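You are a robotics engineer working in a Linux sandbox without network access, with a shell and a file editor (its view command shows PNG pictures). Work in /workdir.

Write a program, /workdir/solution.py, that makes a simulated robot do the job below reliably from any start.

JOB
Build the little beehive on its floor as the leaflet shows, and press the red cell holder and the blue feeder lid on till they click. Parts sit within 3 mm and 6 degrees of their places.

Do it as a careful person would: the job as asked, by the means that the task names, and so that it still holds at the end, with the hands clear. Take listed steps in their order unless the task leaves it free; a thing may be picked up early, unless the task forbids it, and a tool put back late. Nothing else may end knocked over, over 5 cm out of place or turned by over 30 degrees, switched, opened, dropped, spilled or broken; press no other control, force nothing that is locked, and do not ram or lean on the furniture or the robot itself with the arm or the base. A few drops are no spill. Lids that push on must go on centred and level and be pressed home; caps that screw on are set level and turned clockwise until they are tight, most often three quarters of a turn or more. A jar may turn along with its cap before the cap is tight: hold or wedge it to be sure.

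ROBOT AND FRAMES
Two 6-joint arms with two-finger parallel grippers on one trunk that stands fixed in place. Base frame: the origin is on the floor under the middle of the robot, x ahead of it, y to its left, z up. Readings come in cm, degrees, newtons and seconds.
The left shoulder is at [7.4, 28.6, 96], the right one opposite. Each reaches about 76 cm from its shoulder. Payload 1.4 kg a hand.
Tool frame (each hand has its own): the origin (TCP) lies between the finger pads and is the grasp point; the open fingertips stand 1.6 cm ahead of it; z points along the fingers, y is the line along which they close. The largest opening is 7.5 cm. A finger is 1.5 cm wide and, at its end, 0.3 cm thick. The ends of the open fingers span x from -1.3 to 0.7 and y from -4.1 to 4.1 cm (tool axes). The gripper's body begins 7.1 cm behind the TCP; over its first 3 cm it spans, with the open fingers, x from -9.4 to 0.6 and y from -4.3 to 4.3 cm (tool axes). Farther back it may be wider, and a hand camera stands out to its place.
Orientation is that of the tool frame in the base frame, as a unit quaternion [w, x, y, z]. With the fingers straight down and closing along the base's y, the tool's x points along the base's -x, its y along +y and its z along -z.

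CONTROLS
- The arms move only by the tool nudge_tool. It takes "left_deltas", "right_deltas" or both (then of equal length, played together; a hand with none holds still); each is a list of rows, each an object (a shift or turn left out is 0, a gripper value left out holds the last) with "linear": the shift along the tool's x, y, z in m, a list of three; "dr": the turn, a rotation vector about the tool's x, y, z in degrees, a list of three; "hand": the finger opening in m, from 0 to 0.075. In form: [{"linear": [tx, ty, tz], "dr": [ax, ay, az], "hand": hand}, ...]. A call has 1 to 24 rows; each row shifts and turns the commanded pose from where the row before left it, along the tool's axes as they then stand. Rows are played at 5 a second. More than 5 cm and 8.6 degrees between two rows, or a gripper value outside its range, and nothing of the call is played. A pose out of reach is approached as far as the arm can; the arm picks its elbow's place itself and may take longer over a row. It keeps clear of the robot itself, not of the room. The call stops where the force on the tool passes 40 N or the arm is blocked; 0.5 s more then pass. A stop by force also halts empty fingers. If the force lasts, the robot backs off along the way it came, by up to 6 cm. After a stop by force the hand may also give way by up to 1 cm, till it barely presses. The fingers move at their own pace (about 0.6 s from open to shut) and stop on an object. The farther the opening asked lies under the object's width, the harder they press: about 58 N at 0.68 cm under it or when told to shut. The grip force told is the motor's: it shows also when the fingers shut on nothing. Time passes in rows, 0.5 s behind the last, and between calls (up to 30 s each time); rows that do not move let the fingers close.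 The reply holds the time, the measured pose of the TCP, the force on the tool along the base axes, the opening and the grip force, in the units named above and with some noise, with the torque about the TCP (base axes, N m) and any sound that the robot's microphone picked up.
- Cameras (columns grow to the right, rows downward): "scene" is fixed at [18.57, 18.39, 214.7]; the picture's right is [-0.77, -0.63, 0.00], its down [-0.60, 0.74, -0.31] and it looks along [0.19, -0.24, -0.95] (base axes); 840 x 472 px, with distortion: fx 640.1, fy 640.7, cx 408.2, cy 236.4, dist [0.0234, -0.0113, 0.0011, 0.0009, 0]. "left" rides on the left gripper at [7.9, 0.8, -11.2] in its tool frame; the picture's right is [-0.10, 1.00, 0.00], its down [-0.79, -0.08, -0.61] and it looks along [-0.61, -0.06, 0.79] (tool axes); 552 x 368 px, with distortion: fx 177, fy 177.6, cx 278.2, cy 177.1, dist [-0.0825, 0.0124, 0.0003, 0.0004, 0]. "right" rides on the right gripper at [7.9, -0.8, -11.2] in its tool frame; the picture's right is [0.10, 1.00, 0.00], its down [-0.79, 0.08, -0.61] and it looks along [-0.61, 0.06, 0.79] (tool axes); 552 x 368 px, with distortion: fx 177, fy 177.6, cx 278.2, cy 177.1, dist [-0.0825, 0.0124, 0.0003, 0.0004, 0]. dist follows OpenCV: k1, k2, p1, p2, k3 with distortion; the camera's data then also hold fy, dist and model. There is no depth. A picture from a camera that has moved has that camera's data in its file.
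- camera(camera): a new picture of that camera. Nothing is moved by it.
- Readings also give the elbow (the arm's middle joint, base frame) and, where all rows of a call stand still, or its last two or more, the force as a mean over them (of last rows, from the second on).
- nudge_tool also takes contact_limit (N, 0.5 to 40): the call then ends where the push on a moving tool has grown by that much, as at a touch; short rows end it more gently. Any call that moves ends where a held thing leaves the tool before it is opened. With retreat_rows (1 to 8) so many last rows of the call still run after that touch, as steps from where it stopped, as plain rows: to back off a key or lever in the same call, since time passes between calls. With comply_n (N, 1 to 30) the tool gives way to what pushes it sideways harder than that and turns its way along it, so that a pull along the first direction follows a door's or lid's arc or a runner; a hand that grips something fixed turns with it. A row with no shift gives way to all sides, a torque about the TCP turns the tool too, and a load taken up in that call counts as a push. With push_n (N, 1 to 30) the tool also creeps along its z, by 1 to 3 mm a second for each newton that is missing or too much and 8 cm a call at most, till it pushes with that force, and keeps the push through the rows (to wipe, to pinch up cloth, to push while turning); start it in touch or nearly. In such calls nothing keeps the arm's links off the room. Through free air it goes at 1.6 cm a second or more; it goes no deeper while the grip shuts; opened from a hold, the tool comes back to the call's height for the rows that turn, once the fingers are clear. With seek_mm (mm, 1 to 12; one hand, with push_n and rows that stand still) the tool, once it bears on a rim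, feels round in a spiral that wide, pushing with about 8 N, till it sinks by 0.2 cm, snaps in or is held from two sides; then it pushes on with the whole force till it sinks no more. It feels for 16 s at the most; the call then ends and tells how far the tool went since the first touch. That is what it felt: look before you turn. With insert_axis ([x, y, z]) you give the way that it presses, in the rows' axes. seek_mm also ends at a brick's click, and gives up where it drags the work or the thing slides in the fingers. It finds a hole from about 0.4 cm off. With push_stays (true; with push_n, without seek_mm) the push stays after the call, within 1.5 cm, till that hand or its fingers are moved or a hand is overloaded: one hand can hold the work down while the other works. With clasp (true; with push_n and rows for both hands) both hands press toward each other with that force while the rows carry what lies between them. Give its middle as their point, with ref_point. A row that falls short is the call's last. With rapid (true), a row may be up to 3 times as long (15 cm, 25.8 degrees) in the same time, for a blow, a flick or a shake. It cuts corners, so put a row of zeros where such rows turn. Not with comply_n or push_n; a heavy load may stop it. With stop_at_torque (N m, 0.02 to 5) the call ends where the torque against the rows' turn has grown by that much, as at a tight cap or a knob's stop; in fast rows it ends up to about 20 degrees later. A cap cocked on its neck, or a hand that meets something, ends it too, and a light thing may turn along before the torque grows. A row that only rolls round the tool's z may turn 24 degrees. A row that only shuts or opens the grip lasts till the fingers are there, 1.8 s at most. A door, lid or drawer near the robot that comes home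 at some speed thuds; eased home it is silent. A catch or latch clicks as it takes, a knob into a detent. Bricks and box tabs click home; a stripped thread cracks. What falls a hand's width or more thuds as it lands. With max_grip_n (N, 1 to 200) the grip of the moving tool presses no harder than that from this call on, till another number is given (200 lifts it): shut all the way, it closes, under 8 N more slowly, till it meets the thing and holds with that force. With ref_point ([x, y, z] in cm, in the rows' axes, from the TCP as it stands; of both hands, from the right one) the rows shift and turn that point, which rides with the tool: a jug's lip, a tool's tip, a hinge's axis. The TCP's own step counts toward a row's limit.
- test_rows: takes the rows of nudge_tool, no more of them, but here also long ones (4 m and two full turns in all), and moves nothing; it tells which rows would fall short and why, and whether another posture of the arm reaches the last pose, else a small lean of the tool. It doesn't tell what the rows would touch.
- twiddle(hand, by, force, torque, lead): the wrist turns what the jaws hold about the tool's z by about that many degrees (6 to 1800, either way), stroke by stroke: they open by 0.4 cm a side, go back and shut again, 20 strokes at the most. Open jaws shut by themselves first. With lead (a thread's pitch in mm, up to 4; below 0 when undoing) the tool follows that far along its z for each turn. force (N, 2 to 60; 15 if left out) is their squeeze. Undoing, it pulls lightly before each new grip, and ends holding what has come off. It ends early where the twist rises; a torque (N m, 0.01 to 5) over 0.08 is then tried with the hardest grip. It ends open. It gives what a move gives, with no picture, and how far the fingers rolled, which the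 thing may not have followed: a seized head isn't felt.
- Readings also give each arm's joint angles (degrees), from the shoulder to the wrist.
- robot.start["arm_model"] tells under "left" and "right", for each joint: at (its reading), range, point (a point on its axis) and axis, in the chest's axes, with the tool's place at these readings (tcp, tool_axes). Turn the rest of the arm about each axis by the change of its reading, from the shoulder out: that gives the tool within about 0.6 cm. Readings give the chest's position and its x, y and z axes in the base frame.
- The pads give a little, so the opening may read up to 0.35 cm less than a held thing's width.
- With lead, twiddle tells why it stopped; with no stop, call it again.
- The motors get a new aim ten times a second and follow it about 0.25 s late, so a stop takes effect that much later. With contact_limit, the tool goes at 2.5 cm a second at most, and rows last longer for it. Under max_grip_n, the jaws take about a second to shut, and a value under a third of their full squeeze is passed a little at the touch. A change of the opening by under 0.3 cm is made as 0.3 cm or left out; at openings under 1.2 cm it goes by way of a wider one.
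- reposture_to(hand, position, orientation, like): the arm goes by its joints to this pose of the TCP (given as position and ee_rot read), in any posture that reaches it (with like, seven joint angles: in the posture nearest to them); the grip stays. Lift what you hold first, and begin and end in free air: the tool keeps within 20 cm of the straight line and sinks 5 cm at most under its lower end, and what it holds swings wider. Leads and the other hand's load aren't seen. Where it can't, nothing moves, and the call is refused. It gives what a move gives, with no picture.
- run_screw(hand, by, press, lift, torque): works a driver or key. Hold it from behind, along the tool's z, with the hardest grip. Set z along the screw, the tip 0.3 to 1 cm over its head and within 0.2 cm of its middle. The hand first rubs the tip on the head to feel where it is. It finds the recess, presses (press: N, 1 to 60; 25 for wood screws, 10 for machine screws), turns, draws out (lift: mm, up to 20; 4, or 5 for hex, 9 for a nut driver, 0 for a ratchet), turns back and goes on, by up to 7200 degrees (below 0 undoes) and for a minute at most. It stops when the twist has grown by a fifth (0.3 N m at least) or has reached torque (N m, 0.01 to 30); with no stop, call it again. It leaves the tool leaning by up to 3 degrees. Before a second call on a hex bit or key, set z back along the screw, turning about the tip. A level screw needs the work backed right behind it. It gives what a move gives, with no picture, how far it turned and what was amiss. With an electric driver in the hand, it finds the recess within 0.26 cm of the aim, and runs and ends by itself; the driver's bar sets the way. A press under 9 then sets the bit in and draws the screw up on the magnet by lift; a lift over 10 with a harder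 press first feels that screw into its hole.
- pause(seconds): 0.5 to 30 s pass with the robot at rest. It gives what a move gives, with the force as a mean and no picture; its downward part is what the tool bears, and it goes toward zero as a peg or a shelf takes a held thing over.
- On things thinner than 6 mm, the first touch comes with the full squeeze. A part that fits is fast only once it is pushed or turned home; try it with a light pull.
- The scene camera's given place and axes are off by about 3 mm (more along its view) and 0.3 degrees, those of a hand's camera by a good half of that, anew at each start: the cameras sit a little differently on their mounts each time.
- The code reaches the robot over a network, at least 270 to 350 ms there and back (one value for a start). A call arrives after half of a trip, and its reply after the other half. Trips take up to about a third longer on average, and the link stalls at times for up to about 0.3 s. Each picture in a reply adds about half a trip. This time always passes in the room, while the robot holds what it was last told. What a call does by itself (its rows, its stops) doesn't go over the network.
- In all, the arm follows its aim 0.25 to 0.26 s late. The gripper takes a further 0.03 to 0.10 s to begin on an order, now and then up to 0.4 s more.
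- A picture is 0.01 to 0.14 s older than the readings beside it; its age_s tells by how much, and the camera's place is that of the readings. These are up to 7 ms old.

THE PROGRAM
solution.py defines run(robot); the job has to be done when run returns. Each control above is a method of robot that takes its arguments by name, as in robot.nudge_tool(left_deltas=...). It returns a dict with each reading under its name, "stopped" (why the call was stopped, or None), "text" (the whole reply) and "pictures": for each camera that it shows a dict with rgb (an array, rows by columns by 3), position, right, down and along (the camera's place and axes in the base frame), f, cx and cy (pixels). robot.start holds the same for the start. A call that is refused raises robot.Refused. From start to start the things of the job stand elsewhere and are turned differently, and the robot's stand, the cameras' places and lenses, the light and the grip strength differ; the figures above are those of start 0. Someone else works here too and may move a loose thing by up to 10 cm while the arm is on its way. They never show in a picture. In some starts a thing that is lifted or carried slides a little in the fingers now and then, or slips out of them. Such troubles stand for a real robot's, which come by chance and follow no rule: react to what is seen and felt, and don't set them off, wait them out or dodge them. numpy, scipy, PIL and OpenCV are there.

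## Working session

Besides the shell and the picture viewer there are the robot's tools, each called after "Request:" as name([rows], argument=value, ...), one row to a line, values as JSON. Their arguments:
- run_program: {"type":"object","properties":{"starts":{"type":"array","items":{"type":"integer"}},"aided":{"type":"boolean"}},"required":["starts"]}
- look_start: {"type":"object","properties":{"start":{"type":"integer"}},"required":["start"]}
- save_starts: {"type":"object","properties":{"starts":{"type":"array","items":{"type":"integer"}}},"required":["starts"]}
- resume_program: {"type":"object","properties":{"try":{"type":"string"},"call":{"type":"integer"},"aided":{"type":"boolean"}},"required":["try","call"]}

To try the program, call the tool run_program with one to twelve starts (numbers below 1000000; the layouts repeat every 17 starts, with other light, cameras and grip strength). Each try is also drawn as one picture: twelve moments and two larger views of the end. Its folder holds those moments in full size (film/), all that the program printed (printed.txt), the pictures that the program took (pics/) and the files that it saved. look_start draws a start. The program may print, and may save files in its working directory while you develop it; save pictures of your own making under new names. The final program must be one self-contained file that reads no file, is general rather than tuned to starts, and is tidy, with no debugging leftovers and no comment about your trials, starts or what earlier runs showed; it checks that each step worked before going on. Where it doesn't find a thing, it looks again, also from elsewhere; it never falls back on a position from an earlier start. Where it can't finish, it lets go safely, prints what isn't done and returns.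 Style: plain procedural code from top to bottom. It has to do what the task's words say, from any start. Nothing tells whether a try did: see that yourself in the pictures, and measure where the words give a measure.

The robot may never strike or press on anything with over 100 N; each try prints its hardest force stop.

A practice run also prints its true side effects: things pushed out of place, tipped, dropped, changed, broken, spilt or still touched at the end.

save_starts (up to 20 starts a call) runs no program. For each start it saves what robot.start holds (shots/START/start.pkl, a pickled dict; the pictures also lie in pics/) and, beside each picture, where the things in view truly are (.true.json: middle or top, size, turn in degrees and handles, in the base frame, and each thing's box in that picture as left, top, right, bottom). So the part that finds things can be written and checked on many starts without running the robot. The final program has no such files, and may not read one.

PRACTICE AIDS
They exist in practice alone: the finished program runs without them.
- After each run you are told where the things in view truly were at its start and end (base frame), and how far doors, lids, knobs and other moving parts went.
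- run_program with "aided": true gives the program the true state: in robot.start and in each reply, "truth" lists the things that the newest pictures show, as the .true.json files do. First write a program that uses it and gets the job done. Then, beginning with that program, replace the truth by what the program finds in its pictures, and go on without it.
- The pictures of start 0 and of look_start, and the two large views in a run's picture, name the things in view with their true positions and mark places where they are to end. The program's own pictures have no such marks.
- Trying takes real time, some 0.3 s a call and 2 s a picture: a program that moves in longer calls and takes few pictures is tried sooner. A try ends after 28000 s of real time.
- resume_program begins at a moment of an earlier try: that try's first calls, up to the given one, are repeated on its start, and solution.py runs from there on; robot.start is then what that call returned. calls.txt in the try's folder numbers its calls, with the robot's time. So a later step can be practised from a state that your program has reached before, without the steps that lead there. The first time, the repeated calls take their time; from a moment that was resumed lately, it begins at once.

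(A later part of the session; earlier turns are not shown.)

Request:
run_program(starts=[26,111,112,114,115,116,117,118,119,126,128,145], aided=true)

```text
start 26: the program ran to its end; ended at 67 s after 28 calls; force stops 0; side effects: none; picture: runs/023_start26/film.png
truly, at the start (base frame, cm): hive floor middle [48.3, -5.9, 75.9], turned -80.0 degrees; floor grille middle [33.7, -0.9, 74.8], turned -87.0 degrees; entrance block middle [64.3, -10.5, 74.8], turned -94.0 degrees; brood box middle [56.3, -27.5, 78.9], turned 2.0 degrees; comb frame middle [38.4, -23.1, 79.0], turned -88.0 degrees; comb frame middle [38.5, -26.5, 79.0], turned -88.0 degrees; comb frame middle [38.7, -33.3, 79.0], turned -88.0 degrees; comb frame middle [38.8, -36.7, 79.0], turned -88.0 degrees; dummy board middle [38.6, -29.9, 79.0], turned -88.0 degrees; crown board middle [36.0, 15.3, 75.2], turned 6.0 degrees; feeder dish middle [29.9, -14.6, 75.5], turned -111.0 degrees; feeder cup middle [49.0, -38.3, 74.9], turned 155.0 degrees; hive roof middle [54.9, 20.6, 77.9], turned -89.0 degrees; queen cell holder middle [28.3, -31.2, 75.0], turned -65.0 degrees; feeder lid middle [37.6, 36.8, 74.9], turned 120.0 degrees; frame stand middle [38.6, -29.9, 78.1], turned -88.0 degrees
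truly, at the end (base frame, cm): hive floor middle [48.3, -5.9, 75.9], turned -80.0 degrees; floor grille middle [33.7, -0.9, 74.8], turned -87.0 degrees; entrance block middle [64.3, -10.5, 74.8], turned -94.0 degrees; brood box middle [56.3, -27.5, 78.9], turned 2.0 degrees; comb frame middle [38.4, -23.1, 79.0], turned -88.0 degrees; comb frame middle [38.5, -26.5, 79.0], turned -88.0 degrees; comb frame middle [38.7, -33.3, 79.0], turned -88.0 degrees; comb frame middle [38.8, -36.7, 79.0], turned -88.0 degrees; dummy board middle [38.6, -29.9, 79.0], turned -88.0 degrees; crown board middle [36.0, 15.3, 75.2], turned 6.0 degrees; feeder dish middle [29.9, -14.6, 75.5], turned -111.0 degrees; feeder cup middle [49.0, -38.3, 74.9], turned 155.0 degrees; hive roof middle [54.9, 20.6, 77.9], turned -89.0 degrees; queen cell holder middle [28.3, -31.2, 75.0], turned -65.0 degrees; feeder lid middle [37.6, 36.8, 74.9], turned 120.0 degrees; frame stand middle [38.6, -29.9, 78.1], turned -88.0 degrees
postures 4 missing ['roof', 'floor', 'lid', 'block']
aborted
built 0 cpu 41

start 111: the program ran to its end; ended at 67 s after 28 calls; force stops 0; side effects: none; picture: runs/023_start111/film.png
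truly, at the start (base frame, cm): hive floor middle [48.3, -5.9, 75.9], turned -80.0 degrees; floor grille middle [33.7, -0.9, 74.8], turned -87.0 degrees; entrance block middle [64.3, -10.5, 74.8], turned -94.0 degrees; brood box middle [56.3, -27.5, 78.9], turned 2.0 degrees; comb frame middle [38.4, -23.1, 79.0], turned -88.0 degrees; comb frame middle [38.5, -26.5, 79.0], turned -88.0 degrees; comb frame middle [38.7, -33.3, 79.0], turned -88.0 degrees; comb frame middle [38.8, -36.7, 79.0], turned -88.0 degrees; dummy board middle [38.6, -29.9, 79.0], turned -88.0 degrees; crown board middle [36.0, 15.3, 75.2], turned 6.0 degrees; feeder dish middle [29.9, -14.6, 75.5], turned -111.0 degrees; feeder cup middle [49.0, -38.3, 74.9], turned 155.0 degrees; hive roof middle [54.9, 20.6, 77.9], turned -89.0 degrees; queen cell holder middle [28.3, -31.2, 75.0], turned -65.0 degrees; feeder lid middle [37.6, 36.8, 74.9], turned 120.0 degrees; frame stand middle [38.6, -29.9, 78.1], turned -88.0 degrees
truly, at the end (base frame, cm): hive floor middle [48.3, -5.9, 75.9], turned -80.0 degrees; floor grille middle [33.7, -0.9, 74.8], turned -87.0 degrees; entrance block middle [64.3, -10.5, 74.8], turned -94.0 degrees; brood box middle [56.3, -27.5, 78.9], turned 2.0 degrees; comb frame middle [38.4, -23.1, 79.0], turned -88.0 degrees; comb frame middle [38.5, -26.5, 79.0], turned -88.0 degrees; comb frame middle [38.7, -33.3, 79.0], turned -88.0 degrees; comb frame middle [38.8, -36.7, 79.0], turned -88.0 degrees; dummy board middle [38.6, -29.9, 79.0], turned -88.0 degrees; crown board middle [36.0, 15.3, 75.2], turned 6.0 degrees; feeder dish middle [29.9, -14.6, 75.5], turned -111.0 degrees; feeder cup middle [49.0, -38.3, 74.9], turned 155.0 degrees; hive roof middle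 [54.9, 20.6, 77.9], turned -89.0 degrees; queen cell holder middle [28.3, -31.2, 75.0], turned -65.0 degrees; feeder lid middle [37.6, 36.8, 74.9], turned 120.0 degrees; frame stand middle [38.6, -29.9, 78.1], turned -88.0 degrees
postures 2 missing []
aborted
built 0 cpu 31

start 112: the program ran to its end; ended at 63 s after 28 calls; force stops 0; side effects: none; picture: runs/023_start112/film.png
truly, at the start (base frame, cm): hive floor middle [53.0, -4.0, 75.9], turned -16.0 degrees; floor grille middle [32.6, -3.8, 74.8], turned 97.0 degrees; entrance block middle [39.4, -2.8, 74.8], turned -93.0 degrees; brood box middle [56.5, -30.1, 78.9], turned -92.0 degrees; comb frame middle [33.9, -23.5, 79.0], turned -86.0 degrees; comb frame middle [34.1, -26.8, 79.0], turned -86.0 degrees; comb frame middle [34.5, -33.6, 79.0], turned -86.0 degrees; comb frame middle [34.7, -37.0, 79.0], turned -86.0 degrees; dummy board middle [34.3, -30.2, 79.0], turned -86.0 degrees; crown board middle [36.5, 17.1, 75.2], turned -94.0 degrees; feeder dish middle [29.0, -15.8, 75.5], turned -88.0 degrees; feeder cup middle [43.4, -18.2, 74.9], turned 152.0 degrees; hive roof middle [56.1, 22.4, 77.9], turned -87.0 degrees; queen cell holder middle [44.8, -30.4, 75.0], turned 93.0 degrees; feeder lid middle [32.5, 33.7, 74.9], turned 56.0 degrees; frame stand middle [34.3, -30.2, 78.1], turned -86.0 degrees
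truly, at the end (base frame, cm): hive floor middle [53.0, -4.0, 75.9], turned -16.0 degrees; floor grille middle [32.6, -3.8, 74.8], turned 97.0 degrees; entrance block middle [39.4, -2.8, 74.8], turned -93.0 degrees; brood box middle [56.5, -30.1, 78.9], turned -92.0 degrees; comb frame middle [33.9, -23.5, 79.0], turned -86.0 degrees; comb frame middle [34.1, -26.8, 79.0], turned -86.0 degrees; comb frame middle [34.5, -33.6, 79.0], turned -86.0 degrees; comb frame middle [34.7, -37.0, 79.0], turned -86.0 degrees; dummy board middle [34.3, -30.2, 79.0], turned -86.0 degrees; crown board middle [36.5, 17.1, 75.2], turned -94.0 degrees; feeder dish middle [29.0, -15.8, 75.5], turned -88.0 degrees; feeder cup middle [43.4, -18.2, 74.9], turned 152.0 degrees; hive roof middle [56.1, 22.4, 77.9], turned -87.0 degrees; queen cell holder middle [44.8, -30.4, 75.0], turned 93.0 degrees; feeder lid middle [32.5, 33.7, 74.9], turned 56.0 degrees; frame stand middle [34.3, -30.2, 78.1], turned -86.0 degrees
postures 2 missing []
aborted
built 0 cpu 29

start 114: the program ran to its end; ended at 60 s after 28 calls; force stops 0; side effects: none; picture: runs/023_start114/film.png
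truly, at the start (base frame, cm): hive floor middle [57.5, -7.5, 75.9], turned -90.0 degrees; floor grille middle [35.3, 0.2, 74.8], turned -88.0 degrees; entrance block middle [44.4, 2.6, 74.8], turned -21.0 degrees; brood box middle [61.2, -31.4, 78.9], turned -89.0 degrees; comb frame middle [42.0, -22.4, 79.0], turned -80.0 degrees; comb frame middle [42.6, -25.7, 79.0], turned -80.0 degrees; comb frame middle [43.9, -32.4, 79.0], turned -80.0 degrees; comb frame middle [44.5, -35.8, 79.0], turned -80.0 degrees; dummy board middle [43.3, -29.1, 79.0], turned -80.0 degrees; crown board middle [40.7, 16.1, 75.2], turned -89.0 degrees; feeder dish middle [37.2, -10.4, 75.5], turned -65.0 degrees; feeder cup middle [44.0, -2.4, 74.9], turned -74.0 degrees; hive roof middle [60.8, 13.5, 77.9], turned -12.0 degrees; queen cell holder middle [44.8, -9.6, 75.0], turned -110.0 degrees; feeder lid middle [43.4, 38.1, 74.9], turned 74.0 degrees; float middle [39.0, 47.0, 75.1], turned -90.0 degrees
truly, at the end (base frame, cm): hive floor middle [57.5, -7.5, 75.9], turned -90.0 degrees; floor grille middle [35.3, 0.2, 74.8], turned -88.0 degrees; entrance block middle [44.4, 2.6, 74.8], turned -21.0 degrees; brood box middle [61.2, -31.4, 78.9], turned -89.0 degrees; comb frame middle [42.0, -22.4, 79.0], turned -80.0 degrees; comb frame middle [42.6, -25.7, 79.0], turned -80.0 degrees; comb frame middle [43.9, -32.4, 79.0], turned -80.0 degrees; comb frame middle [44.5, -35.8, 79.0], turned -80.0 degrees; dummy board middle [43.3, -29.1, 79.0], turned -80.0 degrees; crown board middle [40.7, 16.1, 75.2], turned -89.0 degrees; feeder dish middle [37.2, -10.4, 75.5], turned -65.0 degrees; feeder cup middle [44.0, -2.4, 74.9], turned -74.0 degrees; hive roof middle [60.8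, 13.5, 77.9], turned -12.0 degrees; queen cell holder middle [44.8, -9.6, 75.0], turned -110.0 degrees; feeder lid middle [43.4, 38.1, 74.9], turned 74.0 degrees; frame stand middle [43.3, -29.1, 78.1], turned -80.0 degrees
postures 2 missing []
aborted
built 0 cpu 26

start 115: the program ran to its end; ended at 70 s after 28 calls; force stops 0; side effects: none; picture: runs/023_start115/film.png
truly, at the start (base frame, cm): hive floor middle [46.6, -11.6, 75.9], turned 96.0 degrees; floor grille middle [26.5, 0.4, 74.8], turned 99.0 degrees; entrance block middle [45.4, 6.7, 74.8], turned -106.0 degrees; brood box middle [53.9, -38.1, 78.9], turned 90.0 degrees; comb frame middle [35.2, -29.1, 79.0], turned -95.0 degrees; comb frame middle [35.0, -32.5, 79.0], turned -95.0 degrees; comb frame middle [34.4, -39.3, 79.0], turned -95.0 degrees; comb frame middle [34.2, -42.7, 79.0], turned -95.0 degrees; dummy board middle [34.7, -35.9, 79.0], turned -95.0 degrees; crown board middle [30.2, 17.4, 75.2], turned -101.0 degrees; feeder dish middle [28.6, -18.1, 75.5], turned 129.0 degrees; feeder cup middle [45.9, -24.6, 74.9], turned -103.0 degrees; hive roof middle [59.8, 23.4, 77.9], turned -176.0 degrees; queen cell holder middle [59.9, -20.2, 75.0], turned -121.0 degrees; feeder lid middle [54.4, 8.1, 74.9], turned -128.0 degrees; frame stand middle [34.7, -35.9, 78.1], turned -95.0 degrees
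truly, at the end (base frame, cm): hive floor middle [46.6, -11.6, 75.9], turned 96.0 degrees; floor grille middle [26.5, 0.4, 74.8], turned 99.0 degrees; entrance block middle [45.4, 6.7, 74.8], turned -106.0 degrees; brood box middle [53.9, -38.1, 78.9], turned 90.0 degrees; comb frame middle [35.2, -29.1, 79.0], turned -95.0 degrees; comb frame middle [35.0, -32.5, 79.0], turned -95.0 degrees; comb frame middle [34.4, -39.3, 79.0], turned -95.0 degrees; comb frame middle [34.2, -42.7, 79.0], turned -95.0 degrees; dummy board middle [34.7, -35.9, 79.0], turned -95.0 degrees; crown board middle [30.2, 17.4, 75.2], turned -101.0 degrees; feeder dish middle [28.6, -18.1, 75.5], turned 129.0 degrees; feeder cup middle [45.9, -24.6, 74.9], turned -103.0 degrees; hive roof middle [59.8, 23.4, 77.9], turned -176.0 degrees; queen cell holder middle [59.9, -20.2, 75.0], turned -121.0 degrees; feeder lid middle [54.4, 8.1, 74.9], turned -128.0 degrees; frame stand middle [34.7, -35.9, 78.1], turned -95.0 degrees
postures 2 missing []
aborted
built 0 cpu 36

start 116: the program ran to its end; ended at 67 s after 28 calls; force stops 0; side effects: none; picture: runs/023_start116/film.png
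truly, at the start (base frame, cm): hive floor middle [53.1, -9.3, 75.9], turned -180.0 degrees; floor grille middle [25.7, 0.5, 74.8], turned -84.0 degrees; entrance block middle [39.3, 0.7, 74.8], turned 152.0 degrees; brood box middle [52.4, -31.1, 78.9], turned 28.0 degrees; comb frame middle [30.9, -22.1, 79.0], turned -86.0 degrees; comb frame middle [31.1, -25.5, 79.0], turned -86.0 degrees; comb frame middle [31.6, -32.3, 79.0], turned -86.0 degrees; comb frame middle [31.9, -35.7, 79.0], turned -86.0 degrees; dummy board middle [31.4, -28.9, 79.0], turned -86.0 degrees; crown board middle [30.9, 20.3, 75.2], turned -92.0 degrees; feeder dish middle [23.3, -13.9, 75.5], turned 148.0 degrees; feeder cup middle [59.1, 4.4, 74.9], turned -111.0 degrees; hive roof middle [51.6, 22.2, 77.9], turned -131.0 degrees; queen cell holder middle [34.4, -12.7, 75.0], turned 15.0 degrees; feeder lid middle [32.8, 35.9, 74.9], turned -10.0 degrees; frame stand middle [31.4, -28.9, 78.1], turned -86.0 degrees
truly, at the end (base frame, cm): hive floor middle [53.1, -9.3, 75.9], turned -180.0 degrees; floor grille middle [25.7, 0.5, 74.8], turned -84.0 degrees; entrance block middle [39.3, 0.7, 74.8], turned 152.0 degrees; brood box middle [52.4, -31.1, 78.9], turned 28.0 degrees; comb frame middle [30.9, -22.1, 79.0], turned -86.0 degrees; comb frame middle [31.1, -25.5, 79.0], turned -86.0 degrees; comb frame middle [31.6, -32.3, 79.0], turned -86.0 degrees; comb frame middle [31.9, -35.7, 79.0], turned -86.0 degrees; dummy board middle [31.4, -28.9, 79.0], turned -86.0 degrees; crown board middle [30.9, 20.3, 75.2], turned -92.0 degrees; feeder dish middle [23.3, -13.9, 75.5], turned 148.0 degrees; feeder cup middle [59.1, 4.4, 74.9], turned -111.0 degrees; hive roof middle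 [51.6, 22.2, 77.9], turned -131.0 degrees; queen cell holder middle [34.4, -12.7, 75.0], turned 15.0 degrees; feeder lid middle [32.8, 35.9, 74.9], turned -10.0 degrees; frame stand middle [31.4, -28.9, 78.1], turned -86.0 degrees
postures 2 missing []
aborted
built 0 cpu 31

start 117: the program ran to its end; ended at 61 s after 28 calls; force stops 0; side effects: none; picture: runs/023_start117/film.png
truly, at the start (base frame, cm): hive floor middle [62.7, -12.4, 75.9], turned -178.0 degrees; floor grille middle [42.8, -1.9, 74.8], turned -81.0 degrees; entrance block middle [52.5, 1.0, 74.8], turned -2.0 degrees; brood box middle [62.3, -33.4, 78.9], turned -87.0 degrees; comb frame middle [44.1, -26.6, 79.0], turned -88.0 degrees; comb frame middle [44.2, -30.0, 79.0], turned -88.0 degrees; comb frame middle [44.4, -36.8, 79.0], turned -88.0 degrees; comb frame middle [44.5, -40.2, 79.0], turned -88.0 degrees; dummy board middle [44.3, -33.4, 79.0], turned -88.0 degrees; crown board middle [46.2, 16.8, 75.2], turned -86.0 degrees; feeder dish middle [42.2, -19.6, 75.5], turned -102.0 degrees; feeder cup middle [49.5, -18.6, 74.9], turned -81.0 degrees; hive roof middle [66.7, 15.2, 77.9], turned -102.0 degrees; queen cell holder middle [49.8, -10.5, 75.0], turned -115.0 degrees; feeder lid middle [44.5, 32.0, 74.9], turned 134.0 degrees; frame stand middle [44.3, -33.4, 78.1], turned -88.0 degrees
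truly, at the end (base frame, cm): hive floor middle [62.7, -12.4, 75.9], turned -178.0 degrees; floor grille middle [42.8, -1.9, 74.8], turned -81.0 degrees; entrance block middle [52.5, 1.0, 74.8], turned -2.0 degrees; brood box middle [62.3, -33.4, 78.9], turned -87.0 degrees; comb frame middle [44.1, -26.6, 79.0], turned -88.0 degrees; comb frame middle [44.2, -30.0, 79.0], turned -88.0 degrees; comb frame middle [44.4, -36.8, 79.0], turned -88.0 degrees; comb frame middle [44.5, -40.2, 79.0], turned -88.0 degrees; dummy board middle [44.3, -33.4, 79.0], turned -88.0 degrees; crown board middle [46.2, 16.8, 75.2], turned -86.0 degrees; feeder dish middle [42.2, -19.6, 75.5], turned -102.0 degrees; feeder cup middle [49.5, -18.6, 74.9], turned -81.0 degrees; hive roof middle [66.7, 15.2, 77.9], turned -102.0 degrees; queen cell holder middle [49.8, -10.5, 75.0], turned -115.0 degrees; feeder lid middle [44.5, 32.0, 74.9], turned 134.0 degrees; frame stand middle [44.3, -33.4, 78.1], turned -88.0 degrees
postures 2 missing []
aborted
built 0 cpu 28

start 118: the program ran to its end; ended at 62 s after 28 calls; force stops 0; side effects: none; picture: runs/023_start118/film.png
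truly, at the start (base frame, cm): hive floor middle [62.4, -8.9, 75.9], turned 11.0 degrees; floor grille middle [36.8, 0.9, 74.8], turned -89.0 degrees; entrance block middle [45.9, -4.5, 74.8], turned -116.0 degrees; brood box middle [64.8, -30.6, 78.9], turned -83.0 degrees; comb frame middle [42.0, -23.5, 79.0], turned -84.0 degrees; comb frame middle [42.4, -26.8, 79.0], turned -84.0 degrees; comb frame middle [43.1, -33.6, 79.0], turned -84.0 degrees; comb frame middle [43.5, -37.0, 79.0], turned -84.0 degrees; dummy board middle [42.8, -30.2, 79.0], turned -84.0 degrees; crown board middle [40.5, 17.8, 75.2], turned 83.0 degrees; feeder dish middle [38.0, -14.0, 75.5], turned -69.0 degrees; feeder cup middle [32.1, -32.8, 74.9], turned 71.0 degrees; hive roof middle [60.4, 10.8, 77.9], turned 180.0 degrees; queen cell holder middle [47.9, -16.4, 75.0], turned -180.0 degrees; feeder lid middle [44.8, 35.5, 74.9], turned -97.0 degrees; frame stand middle [42.8, -30.2, 78.1], turned -84.0 degrees
truly, at the end (base frame, cm): hive floor middle [62.4, -8.9, 75.9], turned 11.0 degrees; floor grille middle [36.8, 0.9, 74.8], turned -89.0 degrees; entrance block middle [45.9, -4.5, 74.8], turned -116.0 degrees; brood box middle [64.8, -30.6, 78.9], turned -83.0 degrees; comb frame middle [42.0, -23.5, 79.0], turned -84.0 degrees; comb frame middle [42.4, -26.8, 79.0], turned -84.0 degrees; comb frame middle [43.1, -33.6, 79.0], turned -84.0 degrees; comb frame middle [43.5, -37.0, 79.0], turned -84.0 degrees; dummy board middle [42.8, -30.2, 79.0], turned -84.0 degrees; crown board middle [40.5, 17.8, 75.2], turned 83.0 degrees; feeder dish middle [38.0, -14.0, 75.5], turned -69.0 degrees; feeder cup middle [32.1, -32.8, 74.9], turned 71.0 degrees; hive roof middle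 [60.4, 10.8, 77.9], turned 180.0 degrees; queen cell holder middle [47.9, -16.4, 75.0], turned -180.0 degrees; feeder lid middle [44.8, 35.5, 74.9], turned -97.0 degrees; frame stand middle [42.8, -30.2, 78.1], turned -84.0 degrees
postures 2 missing []
aborted
built 0 cpu 28

start 119: the program ran to its end; ended at 63 s after 28 calls; force stops 0; side effects: none; picture: runs/023_start119/film.png
truly, at the start (base frame, cm): hive floor middle [57.9, -14.2, 75.9], turned -86.0 degrees; floor grille middle [37.2, -5.5, 74.8], turned -95.0 degrees; entrance block middle [44.3, -15.2, 74.8], turned 51.0 degrees; brood box middle [64.3, -39.0, 78.9], turned 119.0 degrees; comb frame middle [40.5, -32.5, 79.0], turned -92.0 degrees; comb frame middle [40.4, -35.9, 79.0], turned -92.0 degrees; comb frame middle [40.1, -42.7, 79.0], turned -92.0 degrees; comb frame middle [40.0, -46.1, 79.0], turned -92.0 degrees; dummy board middle [40.3, -39.3, 79.0], turned -92.0 degrees; crown board middle [40.6, 11.2, 75.2], turned -85.0 degrees; feeder dish middle [36.3, -18.6, 75.5], turned -104.0 degrees; feeder cup middle [48.9, -26.9, 74.9], turned -166.0 degrees; hive roof middle [61.8, 12.2, 77.9], turned -170.0 degrees; queen cell holder middle [43.9, -23.3, 75.0], turned -117.0 degrees; feeder lid middle [52.8, 28.3, 74.9], turned -175.0 degrees; bowl hood middle [39.0, 46.5, 77.4], turned -90.0 degrees
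truly, at the end (base frame, cm): hive floor middle [57.9, -14.2, 75.9], turned -86.0 degrees; floor grille middle [37.2, -5.5, 74.8], turned -95.0 degrees; entrance block middle [44.3, -15.2, 74.8], turned 51.0 degrees; brood box middle [64.3, -39.0, 78.9], turned 119.0 degrees; comb frame middle [40.5, -32.5, 79.0], turned -92.0 degrees; comb frame middle [40.4, -35.9, 79.0], turned -92.0 degrees; comb frame middle [40.1, -42.7, 79.0], turned -92.0 degrees; comb frame middle [40.0, -46.1, 79.0], turned -92.0 degrees; dummy board middle [40.3, -39.3, 79.0], turned -92.0 degrees; crown board middle [40.6, 11.2, 75.2], turned -85.0 degrees; feeder dish middle [36.3, -18.6, 75.5], turned -104.0 degrees; feeder cup middle [48.9, -26.9, 74.9], turned -166.0 degrees; hive roof middle [61.8, 12.2, 77.9], turned -170.0 degrees; queen cell holder middle [43.9, -23.3, 75.0], turned -117.0 degrees; feeder lid middle [52.8, 28.3, 74.9], turned -175.0 degrees; frame stand middle [40.3, -39.3, 78.1], turned -92.0 degrees
postures 2 missing []
aborted
built 0 cpu 28

start 126: the program ran to its end; ended at 62 s after 28 calls; force stops 0; side effects: none; picture: runs/023_start126/film.png
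truly, at the start (base frame, cm): hive floor middle [53.3, -12.8, 75.9], turned -171.0 degrees; floor grille middle [32.1, -7.6, 74.8], turned -83.0 degrees; entrance block middle [40.2, -6.6, 74.8], turned -90.0 degrees; brood box middle [62.3, -36.1, 78.9], turned 94.0 degrees; comb frame middle [45.1, -28.0, 79.0], turned -83.0 degrees; comb frame middle [45.6, -31.4, 79.0], turned -83.0 degrees; comb frame middle [46.4, -38.1, 79.0], turned -83.0 degrees; comb frame middle [46.8, -41.5, 79.0], turned -83.0 degrees; dummy board middle [46.0, -34.8, 79.0], turned -83.0 degrees; crown board middle [33.8, 11.4, 75.2], turned -87.0 degrees; feeder dish middle [28.1, -23.8, 75.5], turned -126.0 degrees; feeder cup middle [35.5, -20.0, 74.9], turned 94.0 degrees; hive roof middle [56.5, 11.3, 77.9], turned 93.0 degrees; queen cell holder middle [39.2, -13.7, 75.0], turned -99.0 degrees; feeder lid middle [35.2, 32.1, 74.9], turned -124.0 degrees; frame stand middle [46.0, -34.8, 78.1], turned -83.0 degrees
truly, at the end (base frame, cm): hive floor middle [53.3, -12.8, 75.9], turned -171.0 degrees; floor grille middle [32.1, -7.6, 74.8], turned -83.0 degrees; entrance block middle [40.2, -6.6, 74.8], turned -90.0 degrees; brood box middle [62.3, -36.1, 78.9], turned 94.0 degrees; comb frame middle [45.1, -28.0, 79.0], turned -83.0 degrees; comb frame middle [45.6, -31.4, 79.0], turned -83.0 degrees; comb frame middle [46.4, -38.1, 79.0], turned -83.0 degrees; comb frame middle [46.8, -41.5, 79.0], turned -83.0 degrees; dummy board middle [46.0, -34.8, 79.0], turned -83.0 degrees; crown board middle [33.8, 11.4, 75.2], turned -87.0 degrees; feeder dish middle [28.1, -23.8, 75.5], turned -126.0 degrees; feeder cup middle [35.5, -20.0, 74.9], turned 94.0 degrees; hive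 roof middle [56.5, 11.3, 77.9], turned 93.0 degrees; queen cell holder middle [39.2, -13.7, 75.0], turned -99.0 degrees; feeder lid middle [35.2, 32.1, 74.9], turned -124.0 degrees; frame stand middle [46.0, -34.8, 78.1], turned -83.0 degrees
postures 2 missing []
aborted
built 0 cpu 28

start 128: the program ran to its end; ended at 63 s after 28 calls; force stops 0; side effects: none; picture: runs/023_start128/film.png
truly, at the start (base frame, cm): hive floor middle [48.3, -5.9, 75.9], turned -80.0 degrees; floor grille middle [33.7, -0.9, 74.8], turned -87.0 degrees; entrance block middle [64.3, -10.5, 74.8], turned -94.0 degrees; brood box middle [56.3, -27.5, 78.9], turned 2.0 degrees; comb frame middle [38.4, -23.1, 79.0], turned -88.0 degrees; comb frame middle [38.5, -26.5, 79.0], turned -88.0 degrees; comb frame middle [38.7, -33.3, 79.0], turned -88.0 degrees; comb frame middle [38.8, -36.7, 79.0], turned -88.0 degrees; dummy board middle [38.6, -29.9, 79.0], turned -88.0 degrees; crown board middle [36.0, 15.3, 75.2], turned 6.0 degrees; feeder dish middle [29.9, -14.6, 75.5], turned -111.0 degrees; feeder cup middle [49.0, -38.3, 74.9], turned 155.0 degrees; hive roof middle [54.9, 20.6, 77.9], turned -89.0 degrees; queen cell holder middle [28.3, -31.2, 75.0], turned -65.0 degrees; feeder lid middle [37.6, 36.8, 74.9], turned 120.0 degrees; frame stand middle [38.6, -29.9, 78.1], turned -88.0 degrees
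truly, at the end (base frame, cm): hive floor middle [48.3, -5.9, 75.9], turned -80.0 degrees; floor grille middle [33.7, -0.9, 74.8], turned -87.0 degrees; entrance block middle [64.3, -10.5, 74.8], turned -94.0 degrees; brood box middle [56.3, -27.5, 78.9], turned 2.0 degrees; comb frame middle [38.4, -23.1, 79.0], turned -88.0 degrees; comb frame middle [38.5, -26.5, 79.0], turned -88.0 degrees; comb frame middle [38.7, -33.3, 79.0], turned -88.0 degrees; comb frame middle [38.8, -36.7, 79.0], turned -88.0 degrees; dummy board middle [38.6, -29.9, 79.0], turned -88.0 degrees; crown board middle [36.0, 15.3, 75.2], turned 6.0 degrees; feeder dish middle [29.9, -14.6, 75.5], turned -111.0 degrees; feeder cup middle [49.0, -38.3, 74.9], turned 155.0 degrees; hive roof middle [54.9, 20.6, 77.9], turned -89.0 degrees; queen cell holder middle [28.3, -31.2, 75.0], turned -65.0 degrees; feeder lid middle [37.6, 36.8, 74.9], turned 120.0 degrees; frame stand middle [38.6, -29.9, 78.1], turned -88.0 degrees
postures 2 missing []
aborted
built 0 cpu 30

start 145: the program ran to its end; ended at 65 s after 28 calls; force stops 0; side effects: none; picture: runs/023_start145/film.png
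truly, at the start (base frame, cm): hive floor middle [48.3, -5.9, 75.9], turned -80.0 degrees; floor grille middle [33.7, -0.9, 74.8], turned -87.0 degrees; entrance block middle [64.3, -10.5, 74.8], turned -94.0 degrees; brood box middle [56.3, -27.5, 78.9], turned 2.0 degrees; comb frame middle [38.4, -23.1, 79.0], turned -88.0 degrees; comb frame middle [38.5, -26.5, 79.0], turned -88.0 degrees; comb frame middle [38.7, -33.3, 79.0], turned -88.0 degrees; comb frame middle [38.8, -36.7, 79.0], turned -88.0 degrees; dummy board middle [38.6, -29.9, 79.0], turned -88.0 degrees; crown board middle [36.0, 15.3, 75.2], turned 6.0 degrees; feeder dish middle [29.9, -14.6, 75.5], turned -111.0 degrees; feeder cup middle [49.0, -38.3, 74.9], turned 155.0 degrees; hive roof middle [54.9, 20.6, 77.9], turned -89.0 degrees; queen cell holder middle [28.3, -31.2, 75.0], turned -65.0 degrees; feeder lid middle [37.6, 36.8, 74.9], turned 120.0 degrees; frame stand middle [38.6, -29.9, 78.1], turned -88.0 degrees
truly, at the end (base frame, cm): hive floor middle [48.3, -5.9, 75.9], turned -80.0 degrees; floor grille middle [33.7, -0.9, 74.8], turned -87.0 degrees; entrance block middle [64.3, -10.5, 74.8], turned -94.0 degrees; brood box middle [56.3, -27.5, 78.9], turned 2.0 degrees; comb frame middle [38.4, -23.1, 79.0], turned -88.0 degrees; comb frame middle [38.5, -26.5, 79.0], turned -88.0 degrees; comb frame middle [38.7, -33.3, 79.0], turned -88.0 degrees; comb frame middle [38.8, -36.7, 79.0], turned -88.0 degrees; dummy board middle [38.6, -29.9, 79.0], turned -88.0 degrees; crown board middle [36.0, 15.3, 75.2], turned 6.0 degrees; feeder dish middle [29.9, -14.6, 75.5], turned -111.0 degrees; feeder cup middle [49.0, -38.3, 74.9], turned 155.0 degrees; hive roof middle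 [54.9, 20.6, 77.9], turned -89.0 degrees; queen cell holder middle [28.3, -31.2, 75.0], turned -65.0 degrees; feeder lid middle [37.6, 36.8, 74.9], turned 120.0 degrees; frame stand middle [38.6, -29.9, 78.1], turned -88.0 degrees
postures 2 missing []
aborted
built 0 cpu 31
```

```bash
cd /workdir && grep -v travel runs/023_start26/trace.txt | cut -c1-110 | head -50
```

```text
[7 9s] find leaflet 1 0.11 nowhere [0. 0. 0.] 0 tilt 0
[7 9s] find roof 1 0.11 nowhere [0. 0. 0.] 0 tilt 0
[7 9s] find crown 1 0.14 nowhere [0. 0. 0.] 0 tilt 0
[7 9s] find floor 1 0.21 nowhere [0. 0. 0.] 0 tilt 0
[7 9s] find stand 1 0.58 None [ 38.85 -29.45  74.  ] -88 tilt 0
[7 9s] find box 1 0.20 nowhere [0. 0. 0.] 0 tilt 0
[7 9s] look 0.7s all 0.75 l:0.15,1.9 r:0.38,1.6
[7 9s] find leaflet 3 0.26 None [ 68.14 -17.08  74.  ] -89 tilt 0
[7 9s] find roof 3 0.11 nowhere [0. 0. 0.] 0 tilt 0
[7 9s] find crown 3 0.09 nowhere [0. 0. 0.] 0 tilt 0
[7 9s] find floor 3 0.19 nowhere [0. 0. 0.] 0 tilt 0
[7 9s] find box 3 0.23 nowhere [0. 0. 0.] 0 tilt 0
[7 9s] find grille 3 0.21 nowhere [0. 0. 0.] 0 tilt 0
[7 9s] find dish 3 0.13 nowhere [0. 0. 0.] 0 tilt 0
[7 9s] find lid 3 0.72 None [38.44 30.5  74.  ] 11 tilt 0
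[7 9s] find block 3 0.16 nowhere [0. 0. 0.] 0 tilt 0
[7 9s] find holder 3 0.88 None [ 28.48 -30.81  74.  ] -31 tilt 0
[7 9s] find cup 3 0.87 None [ 49.19 -37.82  74.  ] 16 tilt 0
[14 31s] look 0.9s all 0.68 l:0.63,1.4 r:0.53,0.4
[14 31s] find roof 3 0.10 nowhere [0. 0. 0.] 0 tilt 0
[14 31s] find crown 3 0.16 nowhere [0. 0. 0.] 0 tilt 0
[14 31s] find floor 3 0.19 nowhere [0. 0. 0.] 0 tilt 0
[14 31s] find box 3 0.49 None [ 56.49 -27.12  74.  ] 2 tilt 0
[14 31s] find grille 3 0.23 nowhere [0. 0. 0.] 0 tilt 0
[14 31s] find dish 3 0.12 nowhere [0. 0. 0.] 0 tilt 0
[14 31s] find lid 3 0.21 nowhere [38.38 30.54 74.  ] 11 tilt 0
[14 31s] find block 3 0.28 nowhere [0. 0. 0.] 0 tilt 0
[21 48s] look 1.0s all 0.76 l:0.48,2.0 r:0.62,0.7
[21 48s] find roof 3 0.11 nowhere [0. 0. 0.] 0 tilt 0
[21 48s] find crown 3 0.41 None [36.1  15.68 74.  ] 6 tilt 0
[21 48s] find floor 3 0.17 nowhere [0. 0. 0.] 0 tilt 0
[21 48s] find grille 3 0.25 nowhere [0. 0. 0.] 0 tilt 0
[21 48s] find dish 3 0.15 nowhere [0. 0. 0.] 0 tilt 0
[21 48s] find lid 3 0.79 None [37.63 37.66 74.  ] 11 tilt 0
[21 48s] find block 3 0.21 nowhere [0. 0. 0.] 0 tilt 0
[28 65s] look 1.1s all 0.77 l:0.51,1.7 r:0.44,0.7
[28 65s] find roof 3 0.33 nowhere [0. 0. 0.] 0 tilt 0
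[28 65s] find floor 3 0.18 nowhere [0. 0. 0.] 0 tilt 0
[28 65s] find grille 3 0.55 None [33.79 -0.34 74.  ] 93 tilt 0
[28 65s] find dish 3 0.80 None [ 30.13 -14.16  74.  ] 23 tilt 0
[28 65s] find lid 3 0.25 nowhere [37.63 37.46 74.  ] 11 tilt 0
[28 65s] find block 3 0.29 nowhere [0. 0. 0.] 0 tilt 0
[28 65s] SURVEYED 4 missing ['roof', 'floor', 'lid', 'block'] leaflet [ 68.14 -17.08  74.  ] -89.1914838778838
[28 65s] site [0. 0. 0.] 0.0 []
```

Request:
save_starts(starts=[111,112,114,115,116,117,118,119,126,128,145])

```text
shots/111: start.pkl, pics/000_scene.true.json, pics/000_right.true.json, pics/000_left.true.json
shots/112: start.pkl, pics/000_scene.true.json, pics/000_right.true.json, pics/000_left.true.json
shots/114: start.pkl, pics/000_scene.true.json, pics/000_right.true.json, pics/000_left.true.json
shots/115: start.pkl, pics/000_scene.true.json, pics/000_right.true.json, pics/000_left.true.json
shots/116: start.pkl, pics/000_scene.true.json, pics/000_right.true.json, pics/000_left.true.json
shots/117: start.pkl, pics/000_scene.true.json, pics/000_right.true.json, pics/000_left.true.json
shots/118: start.pkl, pics/000_scene.true.json, pics/000_right.true.json, pics/000_left.true.json
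shots/119: start.pkl, pics/000_scene.true.json, pics/000_right.true.json, pics/000_left.true.json
shots/126: start.pkl, pics/000_scene.true.json, pics/000_right.true.json, pics/000_left.true.json
shots/128: start.pkl, pics/000_scene.true.json, pics/000_right.true.json, pics/000_left.true.json
shots/145: start.pkl, pics/000_scene.true.json, pics/000_right.true.json, pics/000_left.true.json
```

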